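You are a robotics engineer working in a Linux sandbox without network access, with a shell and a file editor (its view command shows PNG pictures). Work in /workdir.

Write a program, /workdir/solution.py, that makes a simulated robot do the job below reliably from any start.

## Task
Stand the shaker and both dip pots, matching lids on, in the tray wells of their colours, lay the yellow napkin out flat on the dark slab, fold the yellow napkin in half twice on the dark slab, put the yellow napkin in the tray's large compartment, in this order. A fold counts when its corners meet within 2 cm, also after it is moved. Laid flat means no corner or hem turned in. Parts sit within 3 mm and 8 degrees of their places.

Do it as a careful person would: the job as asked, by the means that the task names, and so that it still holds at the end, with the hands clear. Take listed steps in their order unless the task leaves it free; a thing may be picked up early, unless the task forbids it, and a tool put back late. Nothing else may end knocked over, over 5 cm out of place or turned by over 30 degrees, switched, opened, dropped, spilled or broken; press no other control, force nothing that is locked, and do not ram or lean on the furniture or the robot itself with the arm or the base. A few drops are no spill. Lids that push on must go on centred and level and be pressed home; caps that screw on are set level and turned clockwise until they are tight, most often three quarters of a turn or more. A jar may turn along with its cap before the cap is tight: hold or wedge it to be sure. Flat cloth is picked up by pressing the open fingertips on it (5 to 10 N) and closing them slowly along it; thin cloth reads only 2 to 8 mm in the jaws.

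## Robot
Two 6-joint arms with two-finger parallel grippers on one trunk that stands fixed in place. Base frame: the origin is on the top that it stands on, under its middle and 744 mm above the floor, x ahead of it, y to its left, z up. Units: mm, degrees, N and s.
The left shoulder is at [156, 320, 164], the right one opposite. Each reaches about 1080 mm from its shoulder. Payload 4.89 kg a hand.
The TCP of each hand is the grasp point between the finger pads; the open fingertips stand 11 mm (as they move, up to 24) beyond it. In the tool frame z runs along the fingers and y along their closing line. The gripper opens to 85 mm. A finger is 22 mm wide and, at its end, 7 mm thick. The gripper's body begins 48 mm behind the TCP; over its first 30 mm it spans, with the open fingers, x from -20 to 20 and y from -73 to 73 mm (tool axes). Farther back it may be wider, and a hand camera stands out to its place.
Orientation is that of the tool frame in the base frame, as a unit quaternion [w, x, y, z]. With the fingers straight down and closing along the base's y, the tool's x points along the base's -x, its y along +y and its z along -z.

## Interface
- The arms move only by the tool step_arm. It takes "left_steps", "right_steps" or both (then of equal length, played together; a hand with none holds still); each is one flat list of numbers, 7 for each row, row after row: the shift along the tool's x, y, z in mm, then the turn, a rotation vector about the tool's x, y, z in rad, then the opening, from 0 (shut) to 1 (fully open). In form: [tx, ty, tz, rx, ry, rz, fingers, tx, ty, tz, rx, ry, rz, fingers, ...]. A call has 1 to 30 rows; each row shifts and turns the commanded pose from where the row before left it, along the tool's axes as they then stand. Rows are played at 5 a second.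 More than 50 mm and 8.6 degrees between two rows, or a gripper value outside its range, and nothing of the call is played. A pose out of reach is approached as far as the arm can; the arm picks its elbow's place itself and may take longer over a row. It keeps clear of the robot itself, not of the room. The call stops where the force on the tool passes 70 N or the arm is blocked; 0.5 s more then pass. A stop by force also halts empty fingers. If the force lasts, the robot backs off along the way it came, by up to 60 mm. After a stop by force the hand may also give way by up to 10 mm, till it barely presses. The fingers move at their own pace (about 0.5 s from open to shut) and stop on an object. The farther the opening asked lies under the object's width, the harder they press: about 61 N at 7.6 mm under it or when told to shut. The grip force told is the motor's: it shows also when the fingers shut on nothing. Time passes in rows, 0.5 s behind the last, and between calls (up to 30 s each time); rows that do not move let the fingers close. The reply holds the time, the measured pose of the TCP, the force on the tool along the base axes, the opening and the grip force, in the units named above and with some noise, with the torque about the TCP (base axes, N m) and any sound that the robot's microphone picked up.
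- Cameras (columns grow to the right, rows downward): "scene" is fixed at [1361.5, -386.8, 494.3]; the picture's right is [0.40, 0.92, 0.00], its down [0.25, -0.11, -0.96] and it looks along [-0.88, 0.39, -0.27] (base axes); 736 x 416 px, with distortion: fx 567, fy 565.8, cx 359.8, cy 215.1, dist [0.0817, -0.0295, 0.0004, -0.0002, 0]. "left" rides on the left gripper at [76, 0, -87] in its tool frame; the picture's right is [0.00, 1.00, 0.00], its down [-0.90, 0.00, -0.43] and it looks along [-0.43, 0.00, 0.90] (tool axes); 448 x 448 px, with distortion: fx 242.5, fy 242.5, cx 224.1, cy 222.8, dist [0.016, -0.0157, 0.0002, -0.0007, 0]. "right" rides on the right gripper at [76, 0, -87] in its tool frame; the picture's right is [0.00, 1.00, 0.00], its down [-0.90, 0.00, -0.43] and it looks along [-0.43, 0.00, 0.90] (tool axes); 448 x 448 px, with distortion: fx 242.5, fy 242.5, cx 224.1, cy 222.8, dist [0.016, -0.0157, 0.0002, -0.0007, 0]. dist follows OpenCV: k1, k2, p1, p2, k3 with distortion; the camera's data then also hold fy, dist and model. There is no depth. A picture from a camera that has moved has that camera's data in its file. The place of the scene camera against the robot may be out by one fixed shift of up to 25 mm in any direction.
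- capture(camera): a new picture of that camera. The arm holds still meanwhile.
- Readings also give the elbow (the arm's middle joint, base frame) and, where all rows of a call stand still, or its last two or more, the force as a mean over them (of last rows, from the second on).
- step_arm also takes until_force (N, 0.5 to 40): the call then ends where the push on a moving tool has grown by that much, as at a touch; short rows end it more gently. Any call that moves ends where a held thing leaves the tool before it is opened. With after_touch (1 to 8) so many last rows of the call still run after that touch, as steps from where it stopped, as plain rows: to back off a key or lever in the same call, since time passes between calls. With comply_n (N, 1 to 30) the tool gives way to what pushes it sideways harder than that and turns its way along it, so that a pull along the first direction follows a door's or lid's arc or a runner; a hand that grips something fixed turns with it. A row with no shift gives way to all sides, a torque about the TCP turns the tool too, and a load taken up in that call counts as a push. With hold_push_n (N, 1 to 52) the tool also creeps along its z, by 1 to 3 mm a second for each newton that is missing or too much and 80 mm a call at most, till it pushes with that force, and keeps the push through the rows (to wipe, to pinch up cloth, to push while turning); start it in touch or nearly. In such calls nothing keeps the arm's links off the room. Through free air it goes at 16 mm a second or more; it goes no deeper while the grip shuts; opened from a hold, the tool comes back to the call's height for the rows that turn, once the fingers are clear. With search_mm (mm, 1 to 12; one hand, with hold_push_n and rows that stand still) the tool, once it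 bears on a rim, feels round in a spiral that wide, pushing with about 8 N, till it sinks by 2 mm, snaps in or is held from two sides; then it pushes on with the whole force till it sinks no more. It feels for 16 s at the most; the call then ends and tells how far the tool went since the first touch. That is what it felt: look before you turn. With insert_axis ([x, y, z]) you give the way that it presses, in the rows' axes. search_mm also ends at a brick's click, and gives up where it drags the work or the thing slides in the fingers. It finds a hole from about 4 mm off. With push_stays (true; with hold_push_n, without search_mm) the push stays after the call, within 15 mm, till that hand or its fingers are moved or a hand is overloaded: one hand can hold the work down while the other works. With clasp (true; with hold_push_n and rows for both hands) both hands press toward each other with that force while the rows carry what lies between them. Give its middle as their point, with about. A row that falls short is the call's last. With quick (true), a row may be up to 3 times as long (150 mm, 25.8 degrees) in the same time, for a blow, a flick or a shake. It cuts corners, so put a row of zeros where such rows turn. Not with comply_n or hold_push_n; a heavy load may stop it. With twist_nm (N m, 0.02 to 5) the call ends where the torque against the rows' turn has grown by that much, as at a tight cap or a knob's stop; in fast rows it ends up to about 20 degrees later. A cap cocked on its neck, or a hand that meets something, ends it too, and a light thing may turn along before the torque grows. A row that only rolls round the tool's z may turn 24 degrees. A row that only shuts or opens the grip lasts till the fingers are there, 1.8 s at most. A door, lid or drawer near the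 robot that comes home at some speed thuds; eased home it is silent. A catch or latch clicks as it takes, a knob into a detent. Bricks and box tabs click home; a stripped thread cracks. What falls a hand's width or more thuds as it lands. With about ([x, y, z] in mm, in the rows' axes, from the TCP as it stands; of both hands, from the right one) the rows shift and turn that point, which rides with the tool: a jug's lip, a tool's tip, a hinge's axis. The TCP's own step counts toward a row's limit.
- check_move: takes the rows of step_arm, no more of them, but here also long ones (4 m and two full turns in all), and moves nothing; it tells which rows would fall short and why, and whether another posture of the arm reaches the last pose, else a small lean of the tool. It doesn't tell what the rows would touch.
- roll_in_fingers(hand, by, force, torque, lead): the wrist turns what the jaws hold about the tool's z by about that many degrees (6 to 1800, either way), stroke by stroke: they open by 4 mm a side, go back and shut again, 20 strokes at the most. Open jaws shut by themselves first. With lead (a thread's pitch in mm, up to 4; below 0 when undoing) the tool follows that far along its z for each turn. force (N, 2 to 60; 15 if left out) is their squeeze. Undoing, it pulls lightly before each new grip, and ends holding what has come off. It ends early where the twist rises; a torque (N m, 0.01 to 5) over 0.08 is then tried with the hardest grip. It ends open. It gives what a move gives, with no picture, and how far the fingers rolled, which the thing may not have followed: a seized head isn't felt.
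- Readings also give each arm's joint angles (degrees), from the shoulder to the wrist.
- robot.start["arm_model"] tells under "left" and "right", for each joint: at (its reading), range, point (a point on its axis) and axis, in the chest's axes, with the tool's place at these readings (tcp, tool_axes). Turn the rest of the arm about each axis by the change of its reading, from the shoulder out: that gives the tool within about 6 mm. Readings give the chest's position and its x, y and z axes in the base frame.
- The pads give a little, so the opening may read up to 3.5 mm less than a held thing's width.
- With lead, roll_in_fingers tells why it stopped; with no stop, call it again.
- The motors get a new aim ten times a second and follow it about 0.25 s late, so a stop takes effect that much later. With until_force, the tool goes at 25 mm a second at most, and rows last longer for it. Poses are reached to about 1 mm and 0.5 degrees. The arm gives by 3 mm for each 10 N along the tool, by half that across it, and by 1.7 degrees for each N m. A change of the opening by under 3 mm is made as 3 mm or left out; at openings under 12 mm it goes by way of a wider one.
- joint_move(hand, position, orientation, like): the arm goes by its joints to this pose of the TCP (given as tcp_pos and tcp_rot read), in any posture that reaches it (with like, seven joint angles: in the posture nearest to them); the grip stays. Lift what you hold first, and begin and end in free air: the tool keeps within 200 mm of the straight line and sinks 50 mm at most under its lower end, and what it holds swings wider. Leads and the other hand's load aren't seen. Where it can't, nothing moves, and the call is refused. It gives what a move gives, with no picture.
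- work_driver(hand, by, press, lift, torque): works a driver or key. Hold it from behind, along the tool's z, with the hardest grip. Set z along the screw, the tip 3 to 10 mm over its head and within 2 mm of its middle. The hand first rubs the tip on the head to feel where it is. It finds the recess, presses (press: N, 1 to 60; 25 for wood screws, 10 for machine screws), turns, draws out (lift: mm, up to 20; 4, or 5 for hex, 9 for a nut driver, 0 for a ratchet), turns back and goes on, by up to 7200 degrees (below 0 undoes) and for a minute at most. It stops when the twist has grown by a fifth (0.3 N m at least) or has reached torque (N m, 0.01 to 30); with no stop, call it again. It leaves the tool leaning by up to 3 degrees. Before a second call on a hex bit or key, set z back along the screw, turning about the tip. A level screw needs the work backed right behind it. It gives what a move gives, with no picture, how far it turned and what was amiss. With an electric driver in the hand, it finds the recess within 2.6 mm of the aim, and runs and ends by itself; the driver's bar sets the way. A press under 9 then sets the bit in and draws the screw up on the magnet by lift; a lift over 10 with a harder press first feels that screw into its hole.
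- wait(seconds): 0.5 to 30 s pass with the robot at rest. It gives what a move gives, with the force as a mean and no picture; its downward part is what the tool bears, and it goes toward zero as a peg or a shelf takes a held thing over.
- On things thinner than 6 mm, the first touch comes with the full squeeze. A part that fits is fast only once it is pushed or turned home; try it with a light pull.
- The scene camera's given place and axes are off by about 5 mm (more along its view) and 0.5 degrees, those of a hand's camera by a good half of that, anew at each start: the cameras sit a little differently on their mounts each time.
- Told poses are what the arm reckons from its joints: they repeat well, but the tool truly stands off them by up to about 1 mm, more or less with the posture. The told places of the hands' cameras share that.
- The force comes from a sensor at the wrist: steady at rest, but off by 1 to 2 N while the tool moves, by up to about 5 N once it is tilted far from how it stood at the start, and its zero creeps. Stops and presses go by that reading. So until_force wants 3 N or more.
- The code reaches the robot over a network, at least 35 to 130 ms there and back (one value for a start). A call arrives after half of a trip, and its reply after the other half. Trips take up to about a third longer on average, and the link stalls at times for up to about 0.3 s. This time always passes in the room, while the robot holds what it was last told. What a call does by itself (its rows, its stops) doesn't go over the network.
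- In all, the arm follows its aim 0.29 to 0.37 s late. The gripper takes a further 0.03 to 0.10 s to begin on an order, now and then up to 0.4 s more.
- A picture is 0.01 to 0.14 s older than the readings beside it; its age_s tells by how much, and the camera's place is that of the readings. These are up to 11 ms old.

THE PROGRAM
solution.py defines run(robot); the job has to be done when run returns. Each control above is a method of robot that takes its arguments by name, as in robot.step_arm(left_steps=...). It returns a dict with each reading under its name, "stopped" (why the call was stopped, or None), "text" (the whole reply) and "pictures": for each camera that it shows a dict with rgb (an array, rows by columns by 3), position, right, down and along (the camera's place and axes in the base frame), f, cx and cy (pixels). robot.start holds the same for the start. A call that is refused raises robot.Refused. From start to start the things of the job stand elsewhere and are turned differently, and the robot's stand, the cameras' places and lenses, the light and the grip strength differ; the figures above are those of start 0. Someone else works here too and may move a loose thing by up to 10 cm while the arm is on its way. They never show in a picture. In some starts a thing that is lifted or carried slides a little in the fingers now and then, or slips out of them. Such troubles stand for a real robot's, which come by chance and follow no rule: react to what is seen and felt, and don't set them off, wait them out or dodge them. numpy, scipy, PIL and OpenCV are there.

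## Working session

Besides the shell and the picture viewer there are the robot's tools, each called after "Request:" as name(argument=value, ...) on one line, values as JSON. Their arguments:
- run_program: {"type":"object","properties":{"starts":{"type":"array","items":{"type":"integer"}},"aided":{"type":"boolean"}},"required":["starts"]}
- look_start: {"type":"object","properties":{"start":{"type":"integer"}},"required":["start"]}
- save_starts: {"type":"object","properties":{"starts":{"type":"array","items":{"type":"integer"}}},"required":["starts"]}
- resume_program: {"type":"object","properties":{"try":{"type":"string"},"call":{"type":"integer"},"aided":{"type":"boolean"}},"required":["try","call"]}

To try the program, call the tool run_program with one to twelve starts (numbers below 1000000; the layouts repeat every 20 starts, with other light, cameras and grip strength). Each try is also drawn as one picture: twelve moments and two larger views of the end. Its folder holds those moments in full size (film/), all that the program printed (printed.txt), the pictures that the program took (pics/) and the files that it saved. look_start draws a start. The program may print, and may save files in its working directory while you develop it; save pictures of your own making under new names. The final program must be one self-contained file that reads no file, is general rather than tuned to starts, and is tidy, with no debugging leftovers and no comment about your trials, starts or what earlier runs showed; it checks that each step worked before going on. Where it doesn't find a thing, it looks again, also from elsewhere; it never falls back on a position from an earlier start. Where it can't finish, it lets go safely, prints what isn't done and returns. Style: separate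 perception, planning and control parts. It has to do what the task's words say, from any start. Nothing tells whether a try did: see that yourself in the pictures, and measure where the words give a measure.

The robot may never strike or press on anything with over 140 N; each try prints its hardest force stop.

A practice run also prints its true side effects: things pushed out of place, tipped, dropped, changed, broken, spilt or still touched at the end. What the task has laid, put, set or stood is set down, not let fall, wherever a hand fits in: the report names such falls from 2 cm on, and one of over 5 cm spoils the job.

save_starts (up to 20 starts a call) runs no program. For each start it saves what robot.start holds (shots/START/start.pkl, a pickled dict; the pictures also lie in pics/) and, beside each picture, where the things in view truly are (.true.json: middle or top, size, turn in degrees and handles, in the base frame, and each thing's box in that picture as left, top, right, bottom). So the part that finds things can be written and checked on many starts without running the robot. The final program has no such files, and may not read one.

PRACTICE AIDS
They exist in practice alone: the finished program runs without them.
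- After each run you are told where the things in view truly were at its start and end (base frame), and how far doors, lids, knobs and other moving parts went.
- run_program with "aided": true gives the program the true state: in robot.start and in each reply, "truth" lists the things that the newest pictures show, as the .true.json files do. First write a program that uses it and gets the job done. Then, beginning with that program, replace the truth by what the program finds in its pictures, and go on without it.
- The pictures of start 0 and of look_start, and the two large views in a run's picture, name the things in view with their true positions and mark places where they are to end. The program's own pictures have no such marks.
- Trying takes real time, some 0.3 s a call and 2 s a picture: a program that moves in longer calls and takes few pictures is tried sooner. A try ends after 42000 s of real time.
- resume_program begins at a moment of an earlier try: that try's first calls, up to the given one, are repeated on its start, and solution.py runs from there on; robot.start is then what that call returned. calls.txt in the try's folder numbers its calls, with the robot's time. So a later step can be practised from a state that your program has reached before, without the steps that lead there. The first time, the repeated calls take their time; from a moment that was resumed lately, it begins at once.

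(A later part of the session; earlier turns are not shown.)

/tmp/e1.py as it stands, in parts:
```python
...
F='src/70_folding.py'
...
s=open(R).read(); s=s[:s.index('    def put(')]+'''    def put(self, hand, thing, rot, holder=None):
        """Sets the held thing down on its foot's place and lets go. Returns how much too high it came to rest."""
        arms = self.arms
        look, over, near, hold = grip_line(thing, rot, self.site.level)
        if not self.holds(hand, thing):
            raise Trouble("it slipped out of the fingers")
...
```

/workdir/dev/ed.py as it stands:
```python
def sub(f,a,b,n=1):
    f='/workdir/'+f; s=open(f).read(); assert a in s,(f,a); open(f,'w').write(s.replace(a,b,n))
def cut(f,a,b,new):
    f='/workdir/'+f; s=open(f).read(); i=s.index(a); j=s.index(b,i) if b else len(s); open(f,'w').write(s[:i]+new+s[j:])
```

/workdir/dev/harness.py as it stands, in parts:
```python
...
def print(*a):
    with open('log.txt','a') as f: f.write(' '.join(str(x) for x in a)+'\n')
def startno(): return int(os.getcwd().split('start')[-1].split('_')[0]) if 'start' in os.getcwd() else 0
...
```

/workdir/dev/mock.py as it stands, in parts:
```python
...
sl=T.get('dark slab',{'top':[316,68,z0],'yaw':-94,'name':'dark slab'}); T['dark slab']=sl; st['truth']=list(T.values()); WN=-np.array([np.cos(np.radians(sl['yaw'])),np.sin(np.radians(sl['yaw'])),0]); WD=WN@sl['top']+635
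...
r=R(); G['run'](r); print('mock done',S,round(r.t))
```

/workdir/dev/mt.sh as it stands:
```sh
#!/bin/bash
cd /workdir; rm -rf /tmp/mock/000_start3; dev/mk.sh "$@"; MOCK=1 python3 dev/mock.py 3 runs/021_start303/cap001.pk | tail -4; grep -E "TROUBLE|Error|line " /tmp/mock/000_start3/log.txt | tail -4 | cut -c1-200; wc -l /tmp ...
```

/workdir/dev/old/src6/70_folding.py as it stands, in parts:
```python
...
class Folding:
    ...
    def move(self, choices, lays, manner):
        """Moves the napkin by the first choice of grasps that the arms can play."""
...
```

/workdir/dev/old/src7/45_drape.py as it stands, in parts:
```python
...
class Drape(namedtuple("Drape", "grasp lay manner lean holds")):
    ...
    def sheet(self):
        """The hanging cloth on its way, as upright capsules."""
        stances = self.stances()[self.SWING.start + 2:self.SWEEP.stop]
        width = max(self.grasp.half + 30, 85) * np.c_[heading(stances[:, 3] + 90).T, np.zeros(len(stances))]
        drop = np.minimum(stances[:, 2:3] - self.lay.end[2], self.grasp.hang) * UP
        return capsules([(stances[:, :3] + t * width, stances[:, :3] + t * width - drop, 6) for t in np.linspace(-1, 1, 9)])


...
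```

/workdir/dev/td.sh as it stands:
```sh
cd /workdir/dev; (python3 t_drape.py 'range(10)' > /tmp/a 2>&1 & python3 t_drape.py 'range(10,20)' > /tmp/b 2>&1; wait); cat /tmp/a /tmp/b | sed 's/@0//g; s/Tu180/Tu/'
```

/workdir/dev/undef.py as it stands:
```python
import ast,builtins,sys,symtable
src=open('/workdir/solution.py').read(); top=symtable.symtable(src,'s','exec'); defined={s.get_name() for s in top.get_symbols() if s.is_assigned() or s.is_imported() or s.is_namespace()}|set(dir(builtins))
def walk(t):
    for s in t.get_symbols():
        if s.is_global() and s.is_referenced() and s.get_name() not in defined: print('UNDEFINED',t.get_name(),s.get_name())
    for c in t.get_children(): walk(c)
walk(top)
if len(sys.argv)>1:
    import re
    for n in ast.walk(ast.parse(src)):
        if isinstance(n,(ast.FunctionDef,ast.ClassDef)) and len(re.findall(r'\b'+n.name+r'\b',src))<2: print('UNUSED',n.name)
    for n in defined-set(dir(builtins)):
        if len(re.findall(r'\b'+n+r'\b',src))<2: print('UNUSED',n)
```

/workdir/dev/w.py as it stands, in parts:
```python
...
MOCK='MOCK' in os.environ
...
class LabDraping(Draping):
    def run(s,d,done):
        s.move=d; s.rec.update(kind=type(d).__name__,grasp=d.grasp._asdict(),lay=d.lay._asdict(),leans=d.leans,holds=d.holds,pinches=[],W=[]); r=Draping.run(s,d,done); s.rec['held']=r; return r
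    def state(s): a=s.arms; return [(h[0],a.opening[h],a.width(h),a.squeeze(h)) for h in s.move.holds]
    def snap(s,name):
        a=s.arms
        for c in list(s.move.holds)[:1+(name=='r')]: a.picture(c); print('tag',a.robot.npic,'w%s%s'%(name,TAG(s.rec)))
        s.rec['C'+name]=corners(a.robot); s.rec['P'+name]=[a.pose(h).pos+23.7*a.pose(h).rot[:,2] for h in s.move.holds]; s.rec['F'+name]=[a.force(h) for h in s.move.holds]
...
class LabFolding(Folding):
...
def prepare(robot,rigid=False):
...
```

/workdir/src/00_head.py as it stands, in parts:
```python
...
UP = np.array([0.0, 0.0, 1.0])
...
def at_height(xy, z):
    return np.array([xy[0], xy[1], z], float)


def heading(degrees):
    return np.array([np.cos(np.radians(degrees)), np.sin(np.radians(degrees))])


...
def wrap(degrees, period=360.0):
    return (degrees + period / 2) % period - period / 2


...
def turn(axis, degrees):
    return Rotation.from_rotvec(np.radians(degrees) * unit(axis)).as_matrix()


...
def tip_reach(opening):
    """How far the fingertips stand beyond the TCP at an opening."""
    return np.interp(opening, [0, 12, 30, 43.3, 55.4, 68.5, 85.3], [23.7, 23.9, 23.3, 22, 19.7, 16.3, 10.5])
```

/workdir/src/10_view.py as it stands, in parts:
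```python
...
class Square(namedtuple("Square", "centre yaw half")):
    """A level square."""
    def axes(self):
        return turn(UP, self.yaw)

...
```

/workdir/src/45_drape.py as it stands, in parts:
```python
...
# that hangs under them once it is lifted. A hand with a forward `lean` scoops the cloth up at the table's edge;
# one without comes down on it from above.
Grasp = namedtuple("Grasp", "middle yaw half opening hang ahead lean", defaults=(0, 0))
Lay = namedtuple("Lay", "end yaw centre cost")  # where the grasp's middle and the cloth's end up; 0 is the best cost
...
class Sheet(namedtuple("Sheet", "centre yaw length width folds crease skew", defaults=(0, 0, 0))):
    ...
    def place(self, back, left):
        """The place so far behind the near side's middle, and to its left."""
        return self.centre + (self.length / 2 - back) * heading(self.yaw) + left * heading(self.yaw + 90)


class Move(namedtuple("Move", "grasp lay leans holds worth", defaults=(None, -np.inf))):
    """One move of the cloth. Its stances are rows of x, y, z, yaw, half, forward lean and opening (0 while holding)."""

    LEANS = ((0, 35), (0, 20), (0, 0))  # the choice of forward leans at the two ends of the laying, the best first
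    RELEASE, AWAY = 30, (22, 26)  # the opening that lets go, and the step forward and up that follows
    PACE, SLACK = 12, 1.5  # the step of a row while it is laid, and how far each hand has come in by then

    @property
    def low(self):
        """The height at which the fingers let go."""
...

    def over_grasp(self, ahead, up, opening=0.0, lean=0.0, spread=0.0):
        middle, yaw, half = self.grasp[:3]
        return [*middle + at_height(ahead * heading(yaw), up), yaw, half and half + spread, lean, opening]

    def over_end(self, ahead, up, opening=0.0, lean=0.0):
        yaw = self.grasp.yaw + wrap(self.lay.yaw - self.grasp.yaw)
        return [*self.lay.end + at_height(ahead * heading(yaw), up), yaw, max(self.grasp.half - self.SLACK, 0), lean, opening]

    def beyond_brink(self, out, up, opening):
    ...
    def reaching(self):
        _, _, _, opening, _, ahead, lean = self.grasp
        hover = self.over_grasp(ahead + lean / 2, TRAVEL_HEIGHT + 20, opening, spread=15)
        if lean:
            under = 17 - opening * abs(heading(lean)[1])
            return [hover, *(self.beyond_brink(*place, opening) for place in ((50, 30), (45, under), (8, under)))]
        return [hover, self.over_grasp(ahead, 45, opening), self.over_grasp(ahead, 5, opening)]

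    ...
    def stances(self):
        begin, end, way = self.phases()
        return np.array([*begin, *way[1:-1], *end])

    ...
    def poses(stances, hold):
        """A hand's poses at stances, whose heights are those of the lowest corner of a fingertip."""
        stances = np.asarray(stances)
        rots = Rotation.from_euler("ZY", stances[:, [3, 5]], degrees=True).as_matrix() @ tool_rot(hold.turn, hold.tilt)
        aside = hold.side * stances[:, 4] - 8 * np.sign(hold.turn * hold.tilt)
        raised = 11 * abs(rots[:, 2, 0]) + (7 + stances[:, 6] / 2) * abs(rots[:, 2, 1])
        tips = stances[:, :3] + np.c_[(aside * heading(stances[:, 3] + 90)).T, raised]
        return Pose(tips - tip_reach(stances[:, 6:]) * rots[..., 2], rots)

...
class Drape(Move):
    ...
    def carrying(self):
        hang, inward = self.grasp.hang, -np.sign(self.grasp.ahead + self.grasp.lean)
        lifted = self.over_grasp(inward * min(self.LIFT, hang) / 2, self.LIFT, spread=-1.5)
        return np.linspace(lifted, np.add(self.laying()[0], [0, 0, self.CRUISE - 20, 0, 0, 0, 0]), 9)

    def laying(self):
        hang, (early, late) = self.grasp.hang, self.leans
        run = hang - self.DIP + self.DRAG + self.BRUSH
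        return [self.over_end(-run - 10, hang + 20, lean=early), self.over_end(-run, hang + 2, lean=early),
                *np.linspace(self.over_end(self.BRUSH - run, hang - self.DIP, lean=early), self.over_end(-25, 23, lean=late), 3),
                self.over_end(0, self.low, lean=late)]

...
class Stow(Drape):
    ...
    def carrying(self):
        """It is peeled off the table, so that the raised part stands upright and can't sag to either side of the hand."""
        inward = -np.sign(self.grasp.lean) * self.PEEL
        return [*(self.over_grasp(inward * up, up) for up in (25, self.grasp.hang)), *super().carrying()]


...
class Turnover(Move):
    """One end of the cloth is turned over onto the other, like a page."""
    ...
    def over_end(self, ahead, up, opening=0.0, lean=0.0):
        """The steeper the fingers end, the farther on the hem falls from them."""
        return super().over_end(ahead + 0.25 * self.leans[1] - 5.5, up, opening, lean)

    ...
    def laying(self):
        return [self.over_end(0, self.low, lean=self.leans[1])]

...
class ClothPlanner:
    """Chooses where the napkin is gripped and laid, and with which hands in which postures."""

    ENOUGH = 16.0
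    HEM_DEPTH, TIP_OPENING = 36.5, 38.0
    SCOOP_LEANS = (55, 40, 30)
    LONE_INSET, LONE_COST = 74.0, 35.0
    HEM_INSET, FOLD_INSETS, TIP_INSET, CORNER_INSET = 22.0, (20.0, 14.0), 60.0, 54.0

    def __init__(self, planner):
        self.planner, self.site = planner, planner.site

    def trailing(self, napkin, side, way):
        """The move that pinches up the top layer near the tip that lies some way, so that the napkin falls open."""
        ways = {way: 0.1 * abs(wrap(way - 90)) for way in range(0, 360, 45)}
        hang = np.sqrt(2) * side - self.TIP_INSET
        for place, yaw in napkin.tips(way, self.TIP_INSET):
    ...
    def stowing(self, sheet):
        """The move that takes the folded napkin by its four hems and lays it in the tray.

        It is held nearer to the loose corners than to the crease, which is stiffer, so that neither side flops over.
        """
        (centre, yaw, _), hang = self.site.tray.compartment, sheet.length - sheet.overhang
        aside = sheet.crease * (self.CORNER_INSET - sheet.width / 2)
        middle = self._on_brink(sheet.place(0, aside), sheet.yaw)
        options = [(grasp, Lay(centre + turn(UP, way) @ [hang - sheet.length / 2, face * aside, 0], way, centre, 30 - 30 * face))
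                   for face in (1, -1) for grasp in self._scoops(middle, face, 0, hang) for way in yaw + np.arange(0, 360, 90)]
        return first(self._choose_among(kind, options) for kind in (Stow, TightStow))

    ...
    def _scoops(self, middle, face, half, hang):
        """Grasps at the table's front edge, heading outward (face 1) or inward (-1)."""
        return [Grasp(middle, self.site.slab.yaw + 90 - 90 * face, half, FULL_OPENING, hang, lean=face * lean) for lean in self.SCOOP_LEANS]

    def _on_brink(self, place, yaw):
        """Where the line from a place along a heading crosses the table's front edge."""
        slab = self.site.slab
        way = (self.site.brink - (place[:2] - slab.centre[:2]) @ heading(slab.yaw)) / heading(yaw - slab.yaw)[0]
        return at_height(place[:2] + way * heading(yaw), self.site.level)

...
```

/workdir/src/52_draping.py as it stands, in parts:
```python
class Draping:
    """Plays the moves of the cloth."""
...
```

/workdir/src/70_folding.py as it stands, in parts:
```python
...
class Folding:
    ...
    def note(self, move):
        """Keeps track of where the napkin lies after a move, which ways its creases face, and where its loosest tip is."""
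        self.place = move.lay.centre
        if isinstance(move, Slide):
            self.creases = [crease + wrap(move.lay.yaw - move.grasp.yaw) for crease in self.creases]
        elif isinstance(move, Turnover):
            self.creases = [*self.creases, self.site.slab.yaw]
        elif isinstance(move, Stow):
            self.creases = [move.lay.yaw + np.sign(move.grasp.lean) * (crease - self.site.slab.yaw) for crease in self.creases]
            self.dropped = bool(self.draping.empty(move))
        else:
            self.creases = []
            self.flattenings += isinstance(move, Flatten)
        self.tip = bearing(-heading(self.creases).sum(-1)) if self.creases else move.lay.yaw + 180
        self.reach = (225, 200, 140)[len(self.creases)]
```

```bash
cd /workdir && cat dev/e51.py; grep -n -A8 "def tool_rot" src/*.py | cut -c1-170; cat dev/mk.sh; cp -r src dev/old/src19
```

```text
class D51(LabDraping):
    BACK=True
    def run(s,m,done):
        if not (isinstance(m,Stow) and s.BACK): return LabDraping.run(s,m,done)
        return LabDraping.run(s,m,lambda _:done(s.home))
    def leave(s,m): LabDraping.leave(s,s.home if isinstance(m,Stow) and s.BACK else m)
    def secure(s,hands):
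        Draping.secure(s,hands)
        if isinstance(s.move,Stow): s.snap('h')
    def scoop(s,m):
        if not isinstance(m,Stow): return LabDraping.scoop(s,m)
        r=Draping.scoop(s,m); s.rec['pinches'].append(s.state()); return r
    def carry(s,m):
        r=LabDraping.carry(s,m)
        if not (r and isinstance(m,Stow) and s.BACK): return r
        o=s.rec['tray_open']=s.arms.robot.truth['yellow napkin']['lies_open']; g=m.grasp; end=g.middle-at_height(heading(g.yaw),0)*(45 if o<.235 else 0)
        A=turn(UP,g.yaw-m.lay.yaw); s.home=h=TightStow(g,Lay(end,g.yaw,end+A@(m.lay.centre-m.lay.end),0),(10,20),m.holds); hang=g.hang
        s.follow(m.stations([m.over_end(-24,25,lean=m.leans[0]),m.over_end(-.95*hang,hang,lean=m.leans[0]),*m.carrying()[:1:-1]]),18,swing=4)
        lay=h.stations(h.laying()); s.follow(lay[:1]*3+lay,12); return True
class F51(LabFolding):
    LOOKS=26; stows=0; CYCLES=8
    def note(s,m): LabFolding.note(s,m); s.stows+=isinstance(m,Stow)
    def moves(s,nap):
        if s.stage==3 and s.stows: yield s.smoothing(nap)
        yield from LabFolding.moves(s,nap)
    def after(s,was,st,nap):
        if s.n>s.LOOKS or was>=3 and st<3 or s.n>12 and st<2: raise Stop
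        v=s.ORDER[s.stows%8]; s.var.update(slow=v&1,inset=(56,72)[v>>1&1],peel=(.95,.65)[v>>2&1])
        Stow.STRIDE,Stow.SWING=((30,8),(10,2.5))[v&1]; ClothPlanner.CORNER_INSET=s.var['inset']; Stow.PEEL=s.var['peel']
        s.draping.BACK=s.stows<s.CYCLES-1 and s.n<s.LOOKS-4
def main(robot):
    eyes=prepare(robot); F=F51(eyes,D51); F.ORDER=np.random.default_rng(startno()).permutation(8).tolist()
    try: print('left',F.run())
    except Stop: pass
src/00_head.py:91:def tool_rot(yaw=0.0, tilt=0.0):
src/00_head.py-92-    """Fingers down, closing across the heading `yaw`; `tilt` leans the hand toward that heading."""
src/00_head.py-93-    return turn(UP, yaw) @ np.diag([-1.0, 1.0, -1.0]) @ turn([0, 1, 0], tilt)
src/00_head.py-94-
src/00_head.py-95-
src/00_head.py-96-def leaned(rot, toward, degrees):
src/00_head.py-97-    """The orientation `rot` with the back of the hand leaned toward a level direction."""
src/00_head.py-98-    return turn([-toward[1], toward[0], 0.0], degrees) @ rot
src/00_head.py-99-
#!/bin/bash
# usage: dev/mk.sh files...   builds solution.py from src (all but 90_run) + harness + files
cd /workdir; cat $(ls src/*.py | grep -v 90_) dev/harness.py "$@" > solution.py; python3 -m py_compile solution.py
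python3 dev/undef.py
```

```bash
cd /workdir && cat > /tmp/p.py <<'EOF'
import sys; sys.path.insert(0,'/workdir/dev')
from ed import *
f='src/45_drape.py'
sub(f,'''# one without comes down on it from above.
Grasp = namedtuple("Grasp", "middle yaw half opening hang ahead lean", defaults=(0, 0))''','''# one without comes down on it from above. As it lifts, the hand leans to the left by `roll`.
Grasp = namedtuple("Grasp", "middle yaw half opening hang ahead lean roll", defaults=(0, 0, 0))''')
sub(f,'half, forward lean and opening (0 while holding)."""','half, forward lean, opening (0 while holding) and roll."""')
sub(f,'''    def over_grasp(self, ahead, up, opening=0.0, lean=0.0, spread=0.0):
        middle, yaw, half = self.grasp[:3]
        return [*middle + at_height(ahead * heading(yaw), up), yaw, half and half + spread, lean, opening]
''','''    def over_grasp(self, ahead, up, opening=0.0, lean=0.0, spread=0.0, roll=0.0):
        middle, yaw, half = self.grasp[:3]
        yaw -= np.sign(self.grasp.lean) * roll
        return [*middle + at_height(ahead * heading(yaw), up), yaw, half and half + spread, lean, opening, roll]
''')
sub(f,'''        yaw = self.grasp.yaw + wrap(self.lay.yaw - self.grasp.yaw)
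        return [*self.lay.end + at_height(ahead * heading(yaw), up), yaw, max(self.grasp.half - self.SLACK, 0), lean, opening]
''','''        yaw, half = self.grasp.yaw + wrap(self.lay.yaw - self.grasp.yaw), max(self.grasp.half - self.SLACK, 0)
        return [*self.lay.end + at_height(ahead * heading(yaw), up), yaw, half, lean, opening, self.grasp.roll]
''')
sub(f,'''Rotation.from_euler("ZY", stances[:, [3, 5]], degrees=True)''','''Rotation.from_euler("ZYX", stances[:, [3, 5, 7]] * [1, 1, -1], degrees=True)''')
sub(f,'tip_reach(stances[:, 6:])','tip_reach(stances[:, 6:7])')
sub(f,'''self.LIFT, spread=-1.5)
        return np.linspace(lifted, np.add(self.laying()[0], [0, 0, self.CRUISE - 20, 0, 0, 0, 0]), 9)''','''self.LIFT, spread=-1.5, roll=self.grasp.roll)
        return np.linspace(lifted, self.laying()[0] + (self.CRUISE - 20) * np.eye(8)[2], 9)''')
sub(f,'self.over_grasp(inward * up, up) for up','self.over_grasp(inward * up, up, roll=self.grasp.roll) for up')
sub(f,'''        (centre, yaw, _), hang = self.site.tray.compartment, sheet.length - sheet.overhang
        aside = sheet.crease * (self.CORNER_INSET - sheet.width / 2)
        middle = self._on_brink(sheet.place(0, aside), sheet.yaw)
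        options = [(grasp, Lay(centre + turn(UP, way) @ [hang - sheet.length / 2, face * aside, 0], way, centre, 30 - 30 * face))
                   for face in (1, -1) for grasp in self._scoops(middle, face, 0, hang) for way in yaw + np.arange(0, 360, 90)]
''','''        (centre, yaw, _), options = self.site.tray.compartment, []
        ahead, aside = sheet.length / 2 - sheet.overhang, sheet.crease * (self.CORNER_INSET - sheet.width / 2)
        middle = self._on_brink(sheet.place(0, aside), sheet.yaw)
        hang = heading(self.ROLL) @ [sheet.length - sheet.overhang, sheet.width - self.CORNER_INSET]
        for face, way in itertools.product((1, -1), yaw + np.arange(0, 360, 90)):
            roll = face * sheet.crease * self.ROLL
            lay = Lay(centre + turn(UP, way) @ [ahead, face * aside, 0], way - roll, centre, 30 - 30 * face)
            options += [(grasp._replace(roll=roll), lay) for grasp in self._scoops(middle, face, 0, hang)]
''')
sub(f,'''22.0, (20.0, 14.0), 60.0, 54.0
''','''22.0, (20.0, 14.0), 60.0, 30.0
    ROLL = 35.0
''')
sub('src/70_folding.py','[move.lay.yaw + np.sign(move.grasp.lean)','[move.lay.yaw + move.grasp.roll + np.sign(move.grasp.lean)')
EOF
python3 /tmp/p.py; cat dev/td.sh; wc -l dev/t_drape.py 2>/dev/null; (time bash dev/td.sh) 2>&1 | cut -c1-230 | tail -30
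```

```text
cd /workdir/dev; (python3 t_drape.py 'range(10)' > /tmp/a 2>&1 & python3 t_drape.py 'range(10,20)' > /tmp/b 2>&1; wait); cat /tmp/a /tmp/b | sed 's/@0//g; s/Tu180/Tu/'
27 dev/t_drape.py
Traceback (most recent call last):
  File "/workdir/dev/t_drape.py", line 22, in <module>
    t1=time.time(); m=first(F.moves(nap)); o+=[type(m).__name__[:2]+(f(m,site).replace('-180','180') if not isinstance(m,Slide) else '')+('' if not m or isinstance(m,(Stow,Turnover)) else '@%d'%round((m.lay.centre-sl.centre)@sl.ax
                      ~~~~~^^^^^^^^^^^^^^
  File "src", line 42, in first
  File "src", line 42, in <genexpr>
  File "src", line 2406, in moves
  File "src", line 1472, in spreading
  File "src", line 1601, in _choose
  File "src", line 1613, in _choose_among
  File "src", line 1294, in phases
  File "src", line 1265, in reaching
ValueError: too many values to unpack (expected 7)
Traceback (most recent call last):
  File "/workdir/dev/t_drape.py", line 22, in <module>
    t1=time.time(); m=first(F.moves(nap)); o+=[type(m).__name__[:2]+(f(m,site).replace('-180','180') if not isinstance(m,Slide) else '')+('' if not m or isinstance(m,(Stow,Turnover)) else '@%d'%round((m.lay.centre-sl.centre)@sl.ax
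                      ~~~~~^^^^^^^^^^^^^^
  File "src", line 42, in first
  File "src", line 42, in <genexpr>
  File "src", line 2406, in moves
  File "src", line 1472, in spreading
  File "src", line 1601, in _choose
  File "src", line 1613, in _choose_among
  File "src", line 1294, in phases
  File "src", line 1265, in reaching
ValueError: too many values to unpack (expected 7)

real	0m0.851s
user	0m1.268s
sys	0m0.191s
```

```bash
cd /workdir && sed -i 's/_, _, _, opening, _, ahead, lean = self.grasp/opening, ahead, lean = self.grasp.opening, self.grasp.ahead, self.grasp.lean/' src/45_drape.py; cat dev/t_drape.py | cut -c1-400; (time bash dev/td.sh) 2>&1 | cut -c1-230 | tail -30
```

```text
from t_plan import *
def fin(site):
    site.brink=233.
    for k in N.values(): site.things[k]=in_place(site.tray,k)
def f(d,site):
    if not d: return '-'
    return '%d%s%s'%(round(wrap(d.lay.yaw-site.slab.yaw)),{30:'~~',40:'~'}.get(abs(d.grasp.lean),''),''.join('' if not h.tilt and len(d.holds)>1 else k[0]+str(abs(h.tilt)//15) for k,h in d.holds.items()))+('' if d.leans==d.LEANS[0] else '^%d'%d.LEANS.index(d.leans))
H=lambda y:at_height(heading(y),0)
def rect(c,yaw,d,w):
    C=[c[:2]+turn(UP,yaw)[:2,:2]@[a*d/2,b*w/2] for a,b in((1,-1),(1,1),(-1,1),(-1,-1),(1,-1))]
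    return Napkin(np.vstack([np.linspace(p,q,int(span(p,q)),endpoint=False) for p,q in zip(C,C[1:])]))
class E: pass
def kite(T):
    import json
    r=json.loads(open('/workdir/runs/033_start1200/rec.jsonl').readline()); O=np.array(r['outline']); O=np.stack([O,(O+np.roll(O,-1,0))/2],1).reshape(-1,2); A=np.array(r['C1'])[:,:2]; B=np.array(T['yellow napkin']['own_corners'])[:,:2]
    return Napkin((O-A[1])@turn(UP,bearing(B[3]-B[1])-bearing(A[3]-A[1]))[:2,:2].T+B[1])
if __name__=='__main__':
  for s in eval(sys.argv[1]):
    site,st,T=true_site(s); fin(site); e=E(); e.arms=None; e.site=site; e.planner=Planner(site); F=Folding(e); sl=site.slab; t0=time.time(); o=[]
    nap=kite(T)
    for i in range(11):
        t1=time.time(); m=first(F.moves(nap)); o+=[type(m).__name__[:2]+(f(m,site).replace('-180','180') if not isinstance(m,Slide) else '')+('' if not m or isinstance(m,(Stow,Turnover)) else '@%d'%round((m.lay.centre-sl.centre)@sl.axes()[:,1]))+('(%ds)'%(time.time()-t1) if time.time()-t1>8 else '')]
        if not m or isinstance(m,Stow): break
        F.note(m); F.stage+=type(m) not in(Slide,Spread)
        if isinstance(m,Slide) and not F.stage and not m.grasp.half: nap=Napkin(nap.outline+m.lay.centre[:2]-nap.centre); continue
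        nap=rect(m.lay.centre,sl.yaw+90*(F.stage==2 and isinstance(m,Turnover)),(320,320,320,165)[F.stage],(320,320,165,165)[F.stage])
    print(s,*o,'%.0fs'%(time.time()-t0),flush=True)
0 Sp90r2 Sl(27s) Fl90l2^1@40 Sl@40 Tur1^4 Sl@-52(11s) Tu180r0 Sl@-66 St98l2 53s
1 Sp-80l1r2@-28 Sl@-28 Fl5l2 Sl Tul2^1 Sl@-91(8s) Tu180r1l1 Sl@-106(17s) St-113l0^1 39s
2 Sp90r2 Sl Fl85l2r1@-28 Sl@-28 Tul2^1 Sl@-94(9s) Tu180r1l1^1 Sl@-109(9s) St-44l2^1 32s
3 Sp90r1l1 Sl Fl0l2@-28 Sl@-28 Tul1 Sl@-120 Tu180l2 Sl@-109 St118l1^2 26s
4 Sp90r1l1 Sl(8s) Fl85l2r1@-28 Sl@-28 Tul1^1 Sl@-94(8s) Tu180r1l1 Sl@-109 St-167l2^2 27s
Traceback (most recent call last):
  File "/workdir/dev/t_drape.py", line 26, in <module>
    nap=rect(m.lay.centre,sl.yaw+90*(F.stage==2 and isinstance(m,Turnover)),(320,320,320,165)[F.stage],(320,320,165,165)[F.stage])
                                                                            ~~~~~~~~~~~~~~~~~^^^^^^^^^
IndexError: tuple index out of range
10 Sp90r1l1 Sl Fl85l2r1 Sl Tul1 Sl@-91(8s) Tu180l2^1 Sl@-106 St114l0^2 19s
11 Sp90r2 Sl Fl0l2@-28 Sl@-28 Tul1^1 Sl@-119(8s) Tu180l2 Sl@-109 St34l0 19s
12 Sp90l2 Sl Fl-85l1^1@-28 Sl@-28 Tul2^1 Sl@-119(8s) Tu180r1l1^2 Sl@-109 St-21l2^1 27s
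13 Sp90r2 Sl Fl0l2@-28 Sl@-28 Tur1l1 Sl@-120 Tu180r1l2 Sl@-109 St27l0^1 19s
14 Sp90r1l1 Sl Fl-90^1@28 Sl@28 Tul1^1 Sl@-63 Tu180r1l1^1 Sl@-78 St96l1^2 21s
Traceback (most recent call last):
  File "/workdir/dev/t_drape.py", line 26, in <module>
    nap=rect(m.lay.centre,sl.yaw+90*(F.stage==2 and isinstance(m,Turnover)),(320,320,320,165)[F.stage],(320,320,165,165)[F.stage])
                                                                            ~~~~~~~~~~~~~~~~~^^^^^^^^^
IndexError: tuple index out of range

real	3m42.158s
user	5m50.337s
sys	0m0.465s
```

```bash
cd /workdir && grep -n "^class Tray\|^Tray\|def compartment\|compartment" src/00_head.py src/1*.py | head; cat > dev/e52.py <<'EOF'
Turnover.HEIGHT=20; Turnover.AWAY=(36,3)
Turnover.low=property(lambda s:s.HEIGHT-.2*max(s.leans[1],0))
Turnover.over_end=lambda s,ahead,up,opening=0.,lean=0.:Move.over_end(s,ahead+.25*s.leans[1]-5.5-.7*(s.low-13+.12*abs(s.leans[1]))*np.tan(np.radians(45-s.leans[1]/2)),up,opening,lean)
Turnover.patting=lambda s:[Move.over_end(s,10,up,14,min(s.leans[1],0)) for up in (35,5,25)]
_stowing=ClothPlanner.stowing
class FakeSite:
    def __init__(s,site):
        s.site=site; sl=site.slab; s.tray=namedtuple('T','compartment')(Square(sl.centre+sl.axes()@[100,0,0],sl.yaw,95))
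    def __getattr__(s,n): return getattr(s.site,n)
def stowing(s,sheet):
    site=s.site; s.site=FakeSite(site)
    try: return _stowing(s,sheet)
    finally: s.site=site
ClothPlanner.stowing=stowing
class D52(LabDraping):
    def secure(s,hands):
        Draping.secure(s,hands)
        if isinstance(s.move,Stow): s.snap('h')
    def scoop(s,m): r=Draping.scoop(s,m); s.rec['pinches'].append(s.state()); return r
    def slide(s,m): return Draping.slide(s,m)
    def follow(s,st,step,**k):
        if isinstance(s.move,Turnover) and step==6: s.snap('p')
        LabDraping.follow(s,st,step,**k)
class F52(LabFolding):
    stows=0; total=0; folds=0; since=0
    def note(s,m):
        LabFolding.note(s,m); s.stows+=isinstance(m,Stow); s.total+=isinstance(m,Stow); s.folds+=isinstance(m,Turnover)
    def after(s,was,st,nap):
        s.since=0 if st else s.since+1
        if s.since>14 or s.r.last['time']>2750 or MOCK and s.n>22: raise Stop
        if s.stows>=2 or st<3:
            if s.stows: s.stage=0; s.creases=[]
            s.stows=0
            if not s.stage and s.r.last['time']>2450: raise Stop
        s.var['H']=Turnover.HEIGHT=(18,23,28)[(s.folds+startno())%3]
        s.var['stow']=ClothPlanner.CORNER_INSET,ClothPlanner.ROLL=((30,0),(30,20),(30,40))[(s.total+startno()//3)%3]
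def main(robot):
    eyes=prepare(robot,True); F=F52(eyes,D52); F.MOVES=80
    try: print('left',F.run())
    except Stop: pass
EOF
time dev/mt.sh dev/w.py dev/e52.py; grep -E "^>|Trouble" /tmp/mock/000_start3/log.txt | cut -c1-12 | tr '\n' ' '
```

```text
src/15_things.py:21:Tray = namedtuple("Tray", "wells compartment scale")
src/15_things.py:206:        floor = np.vstack([tray.compartment._replace(half=half).outline(5)[0] for half in (40, 90)])
src/15_things.py:215:    """The tray whose outer wells stand at these places, with the compartment to one side (degrees) of their row."""
src/15_things.py:245:    return tray_from_wells(red, green, 90 * np.sign(wrap(tray.compartment.yaw - bearing(green - red))))
src/15_things.py:270:        compartment = self.tray.compartment
src/15_things.py:271:        return at_height(place, compartment.centre[2] if compartment.beyond(place) < 0 else self.level)
src/15_things.py:293:        compartment = self.tray.compartment
src/15_things.py:294:        wells = compartment._replace(centre=(compartment.centre + self.tray.wells["grey"].foot) / 2)
src/15_things.py:295:        return np.minimum(compartment.beyond(places), wells.beyond(places) - 10) < 14
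src/15_things.py:299:        centre, half = at_height(self.tray.compartment.centre, self.level + 12), self.tray.compartment.half + 7
mock done 3 868
23 /tmp/mock/000_start3/rec.jsonl
> s open 0.4 > s open 0.4 > sl open 0. > sh open 0. > sm open 0. > f1 open 0. > a open 0.4 > f2 open 0. > b open 0.4 > in open 0. > b open 0.4 > in open 0. > st open 0. > s open 0.4 > sl open 0. > sh open 0. > sm open 0. > f1 open 0. > a open 0.4 > f2 open 0. > b open 0.4 > in open 0. > b open 0.4 
real	0m49.017s
user	0m48.671s
sys	0m0.316s
```

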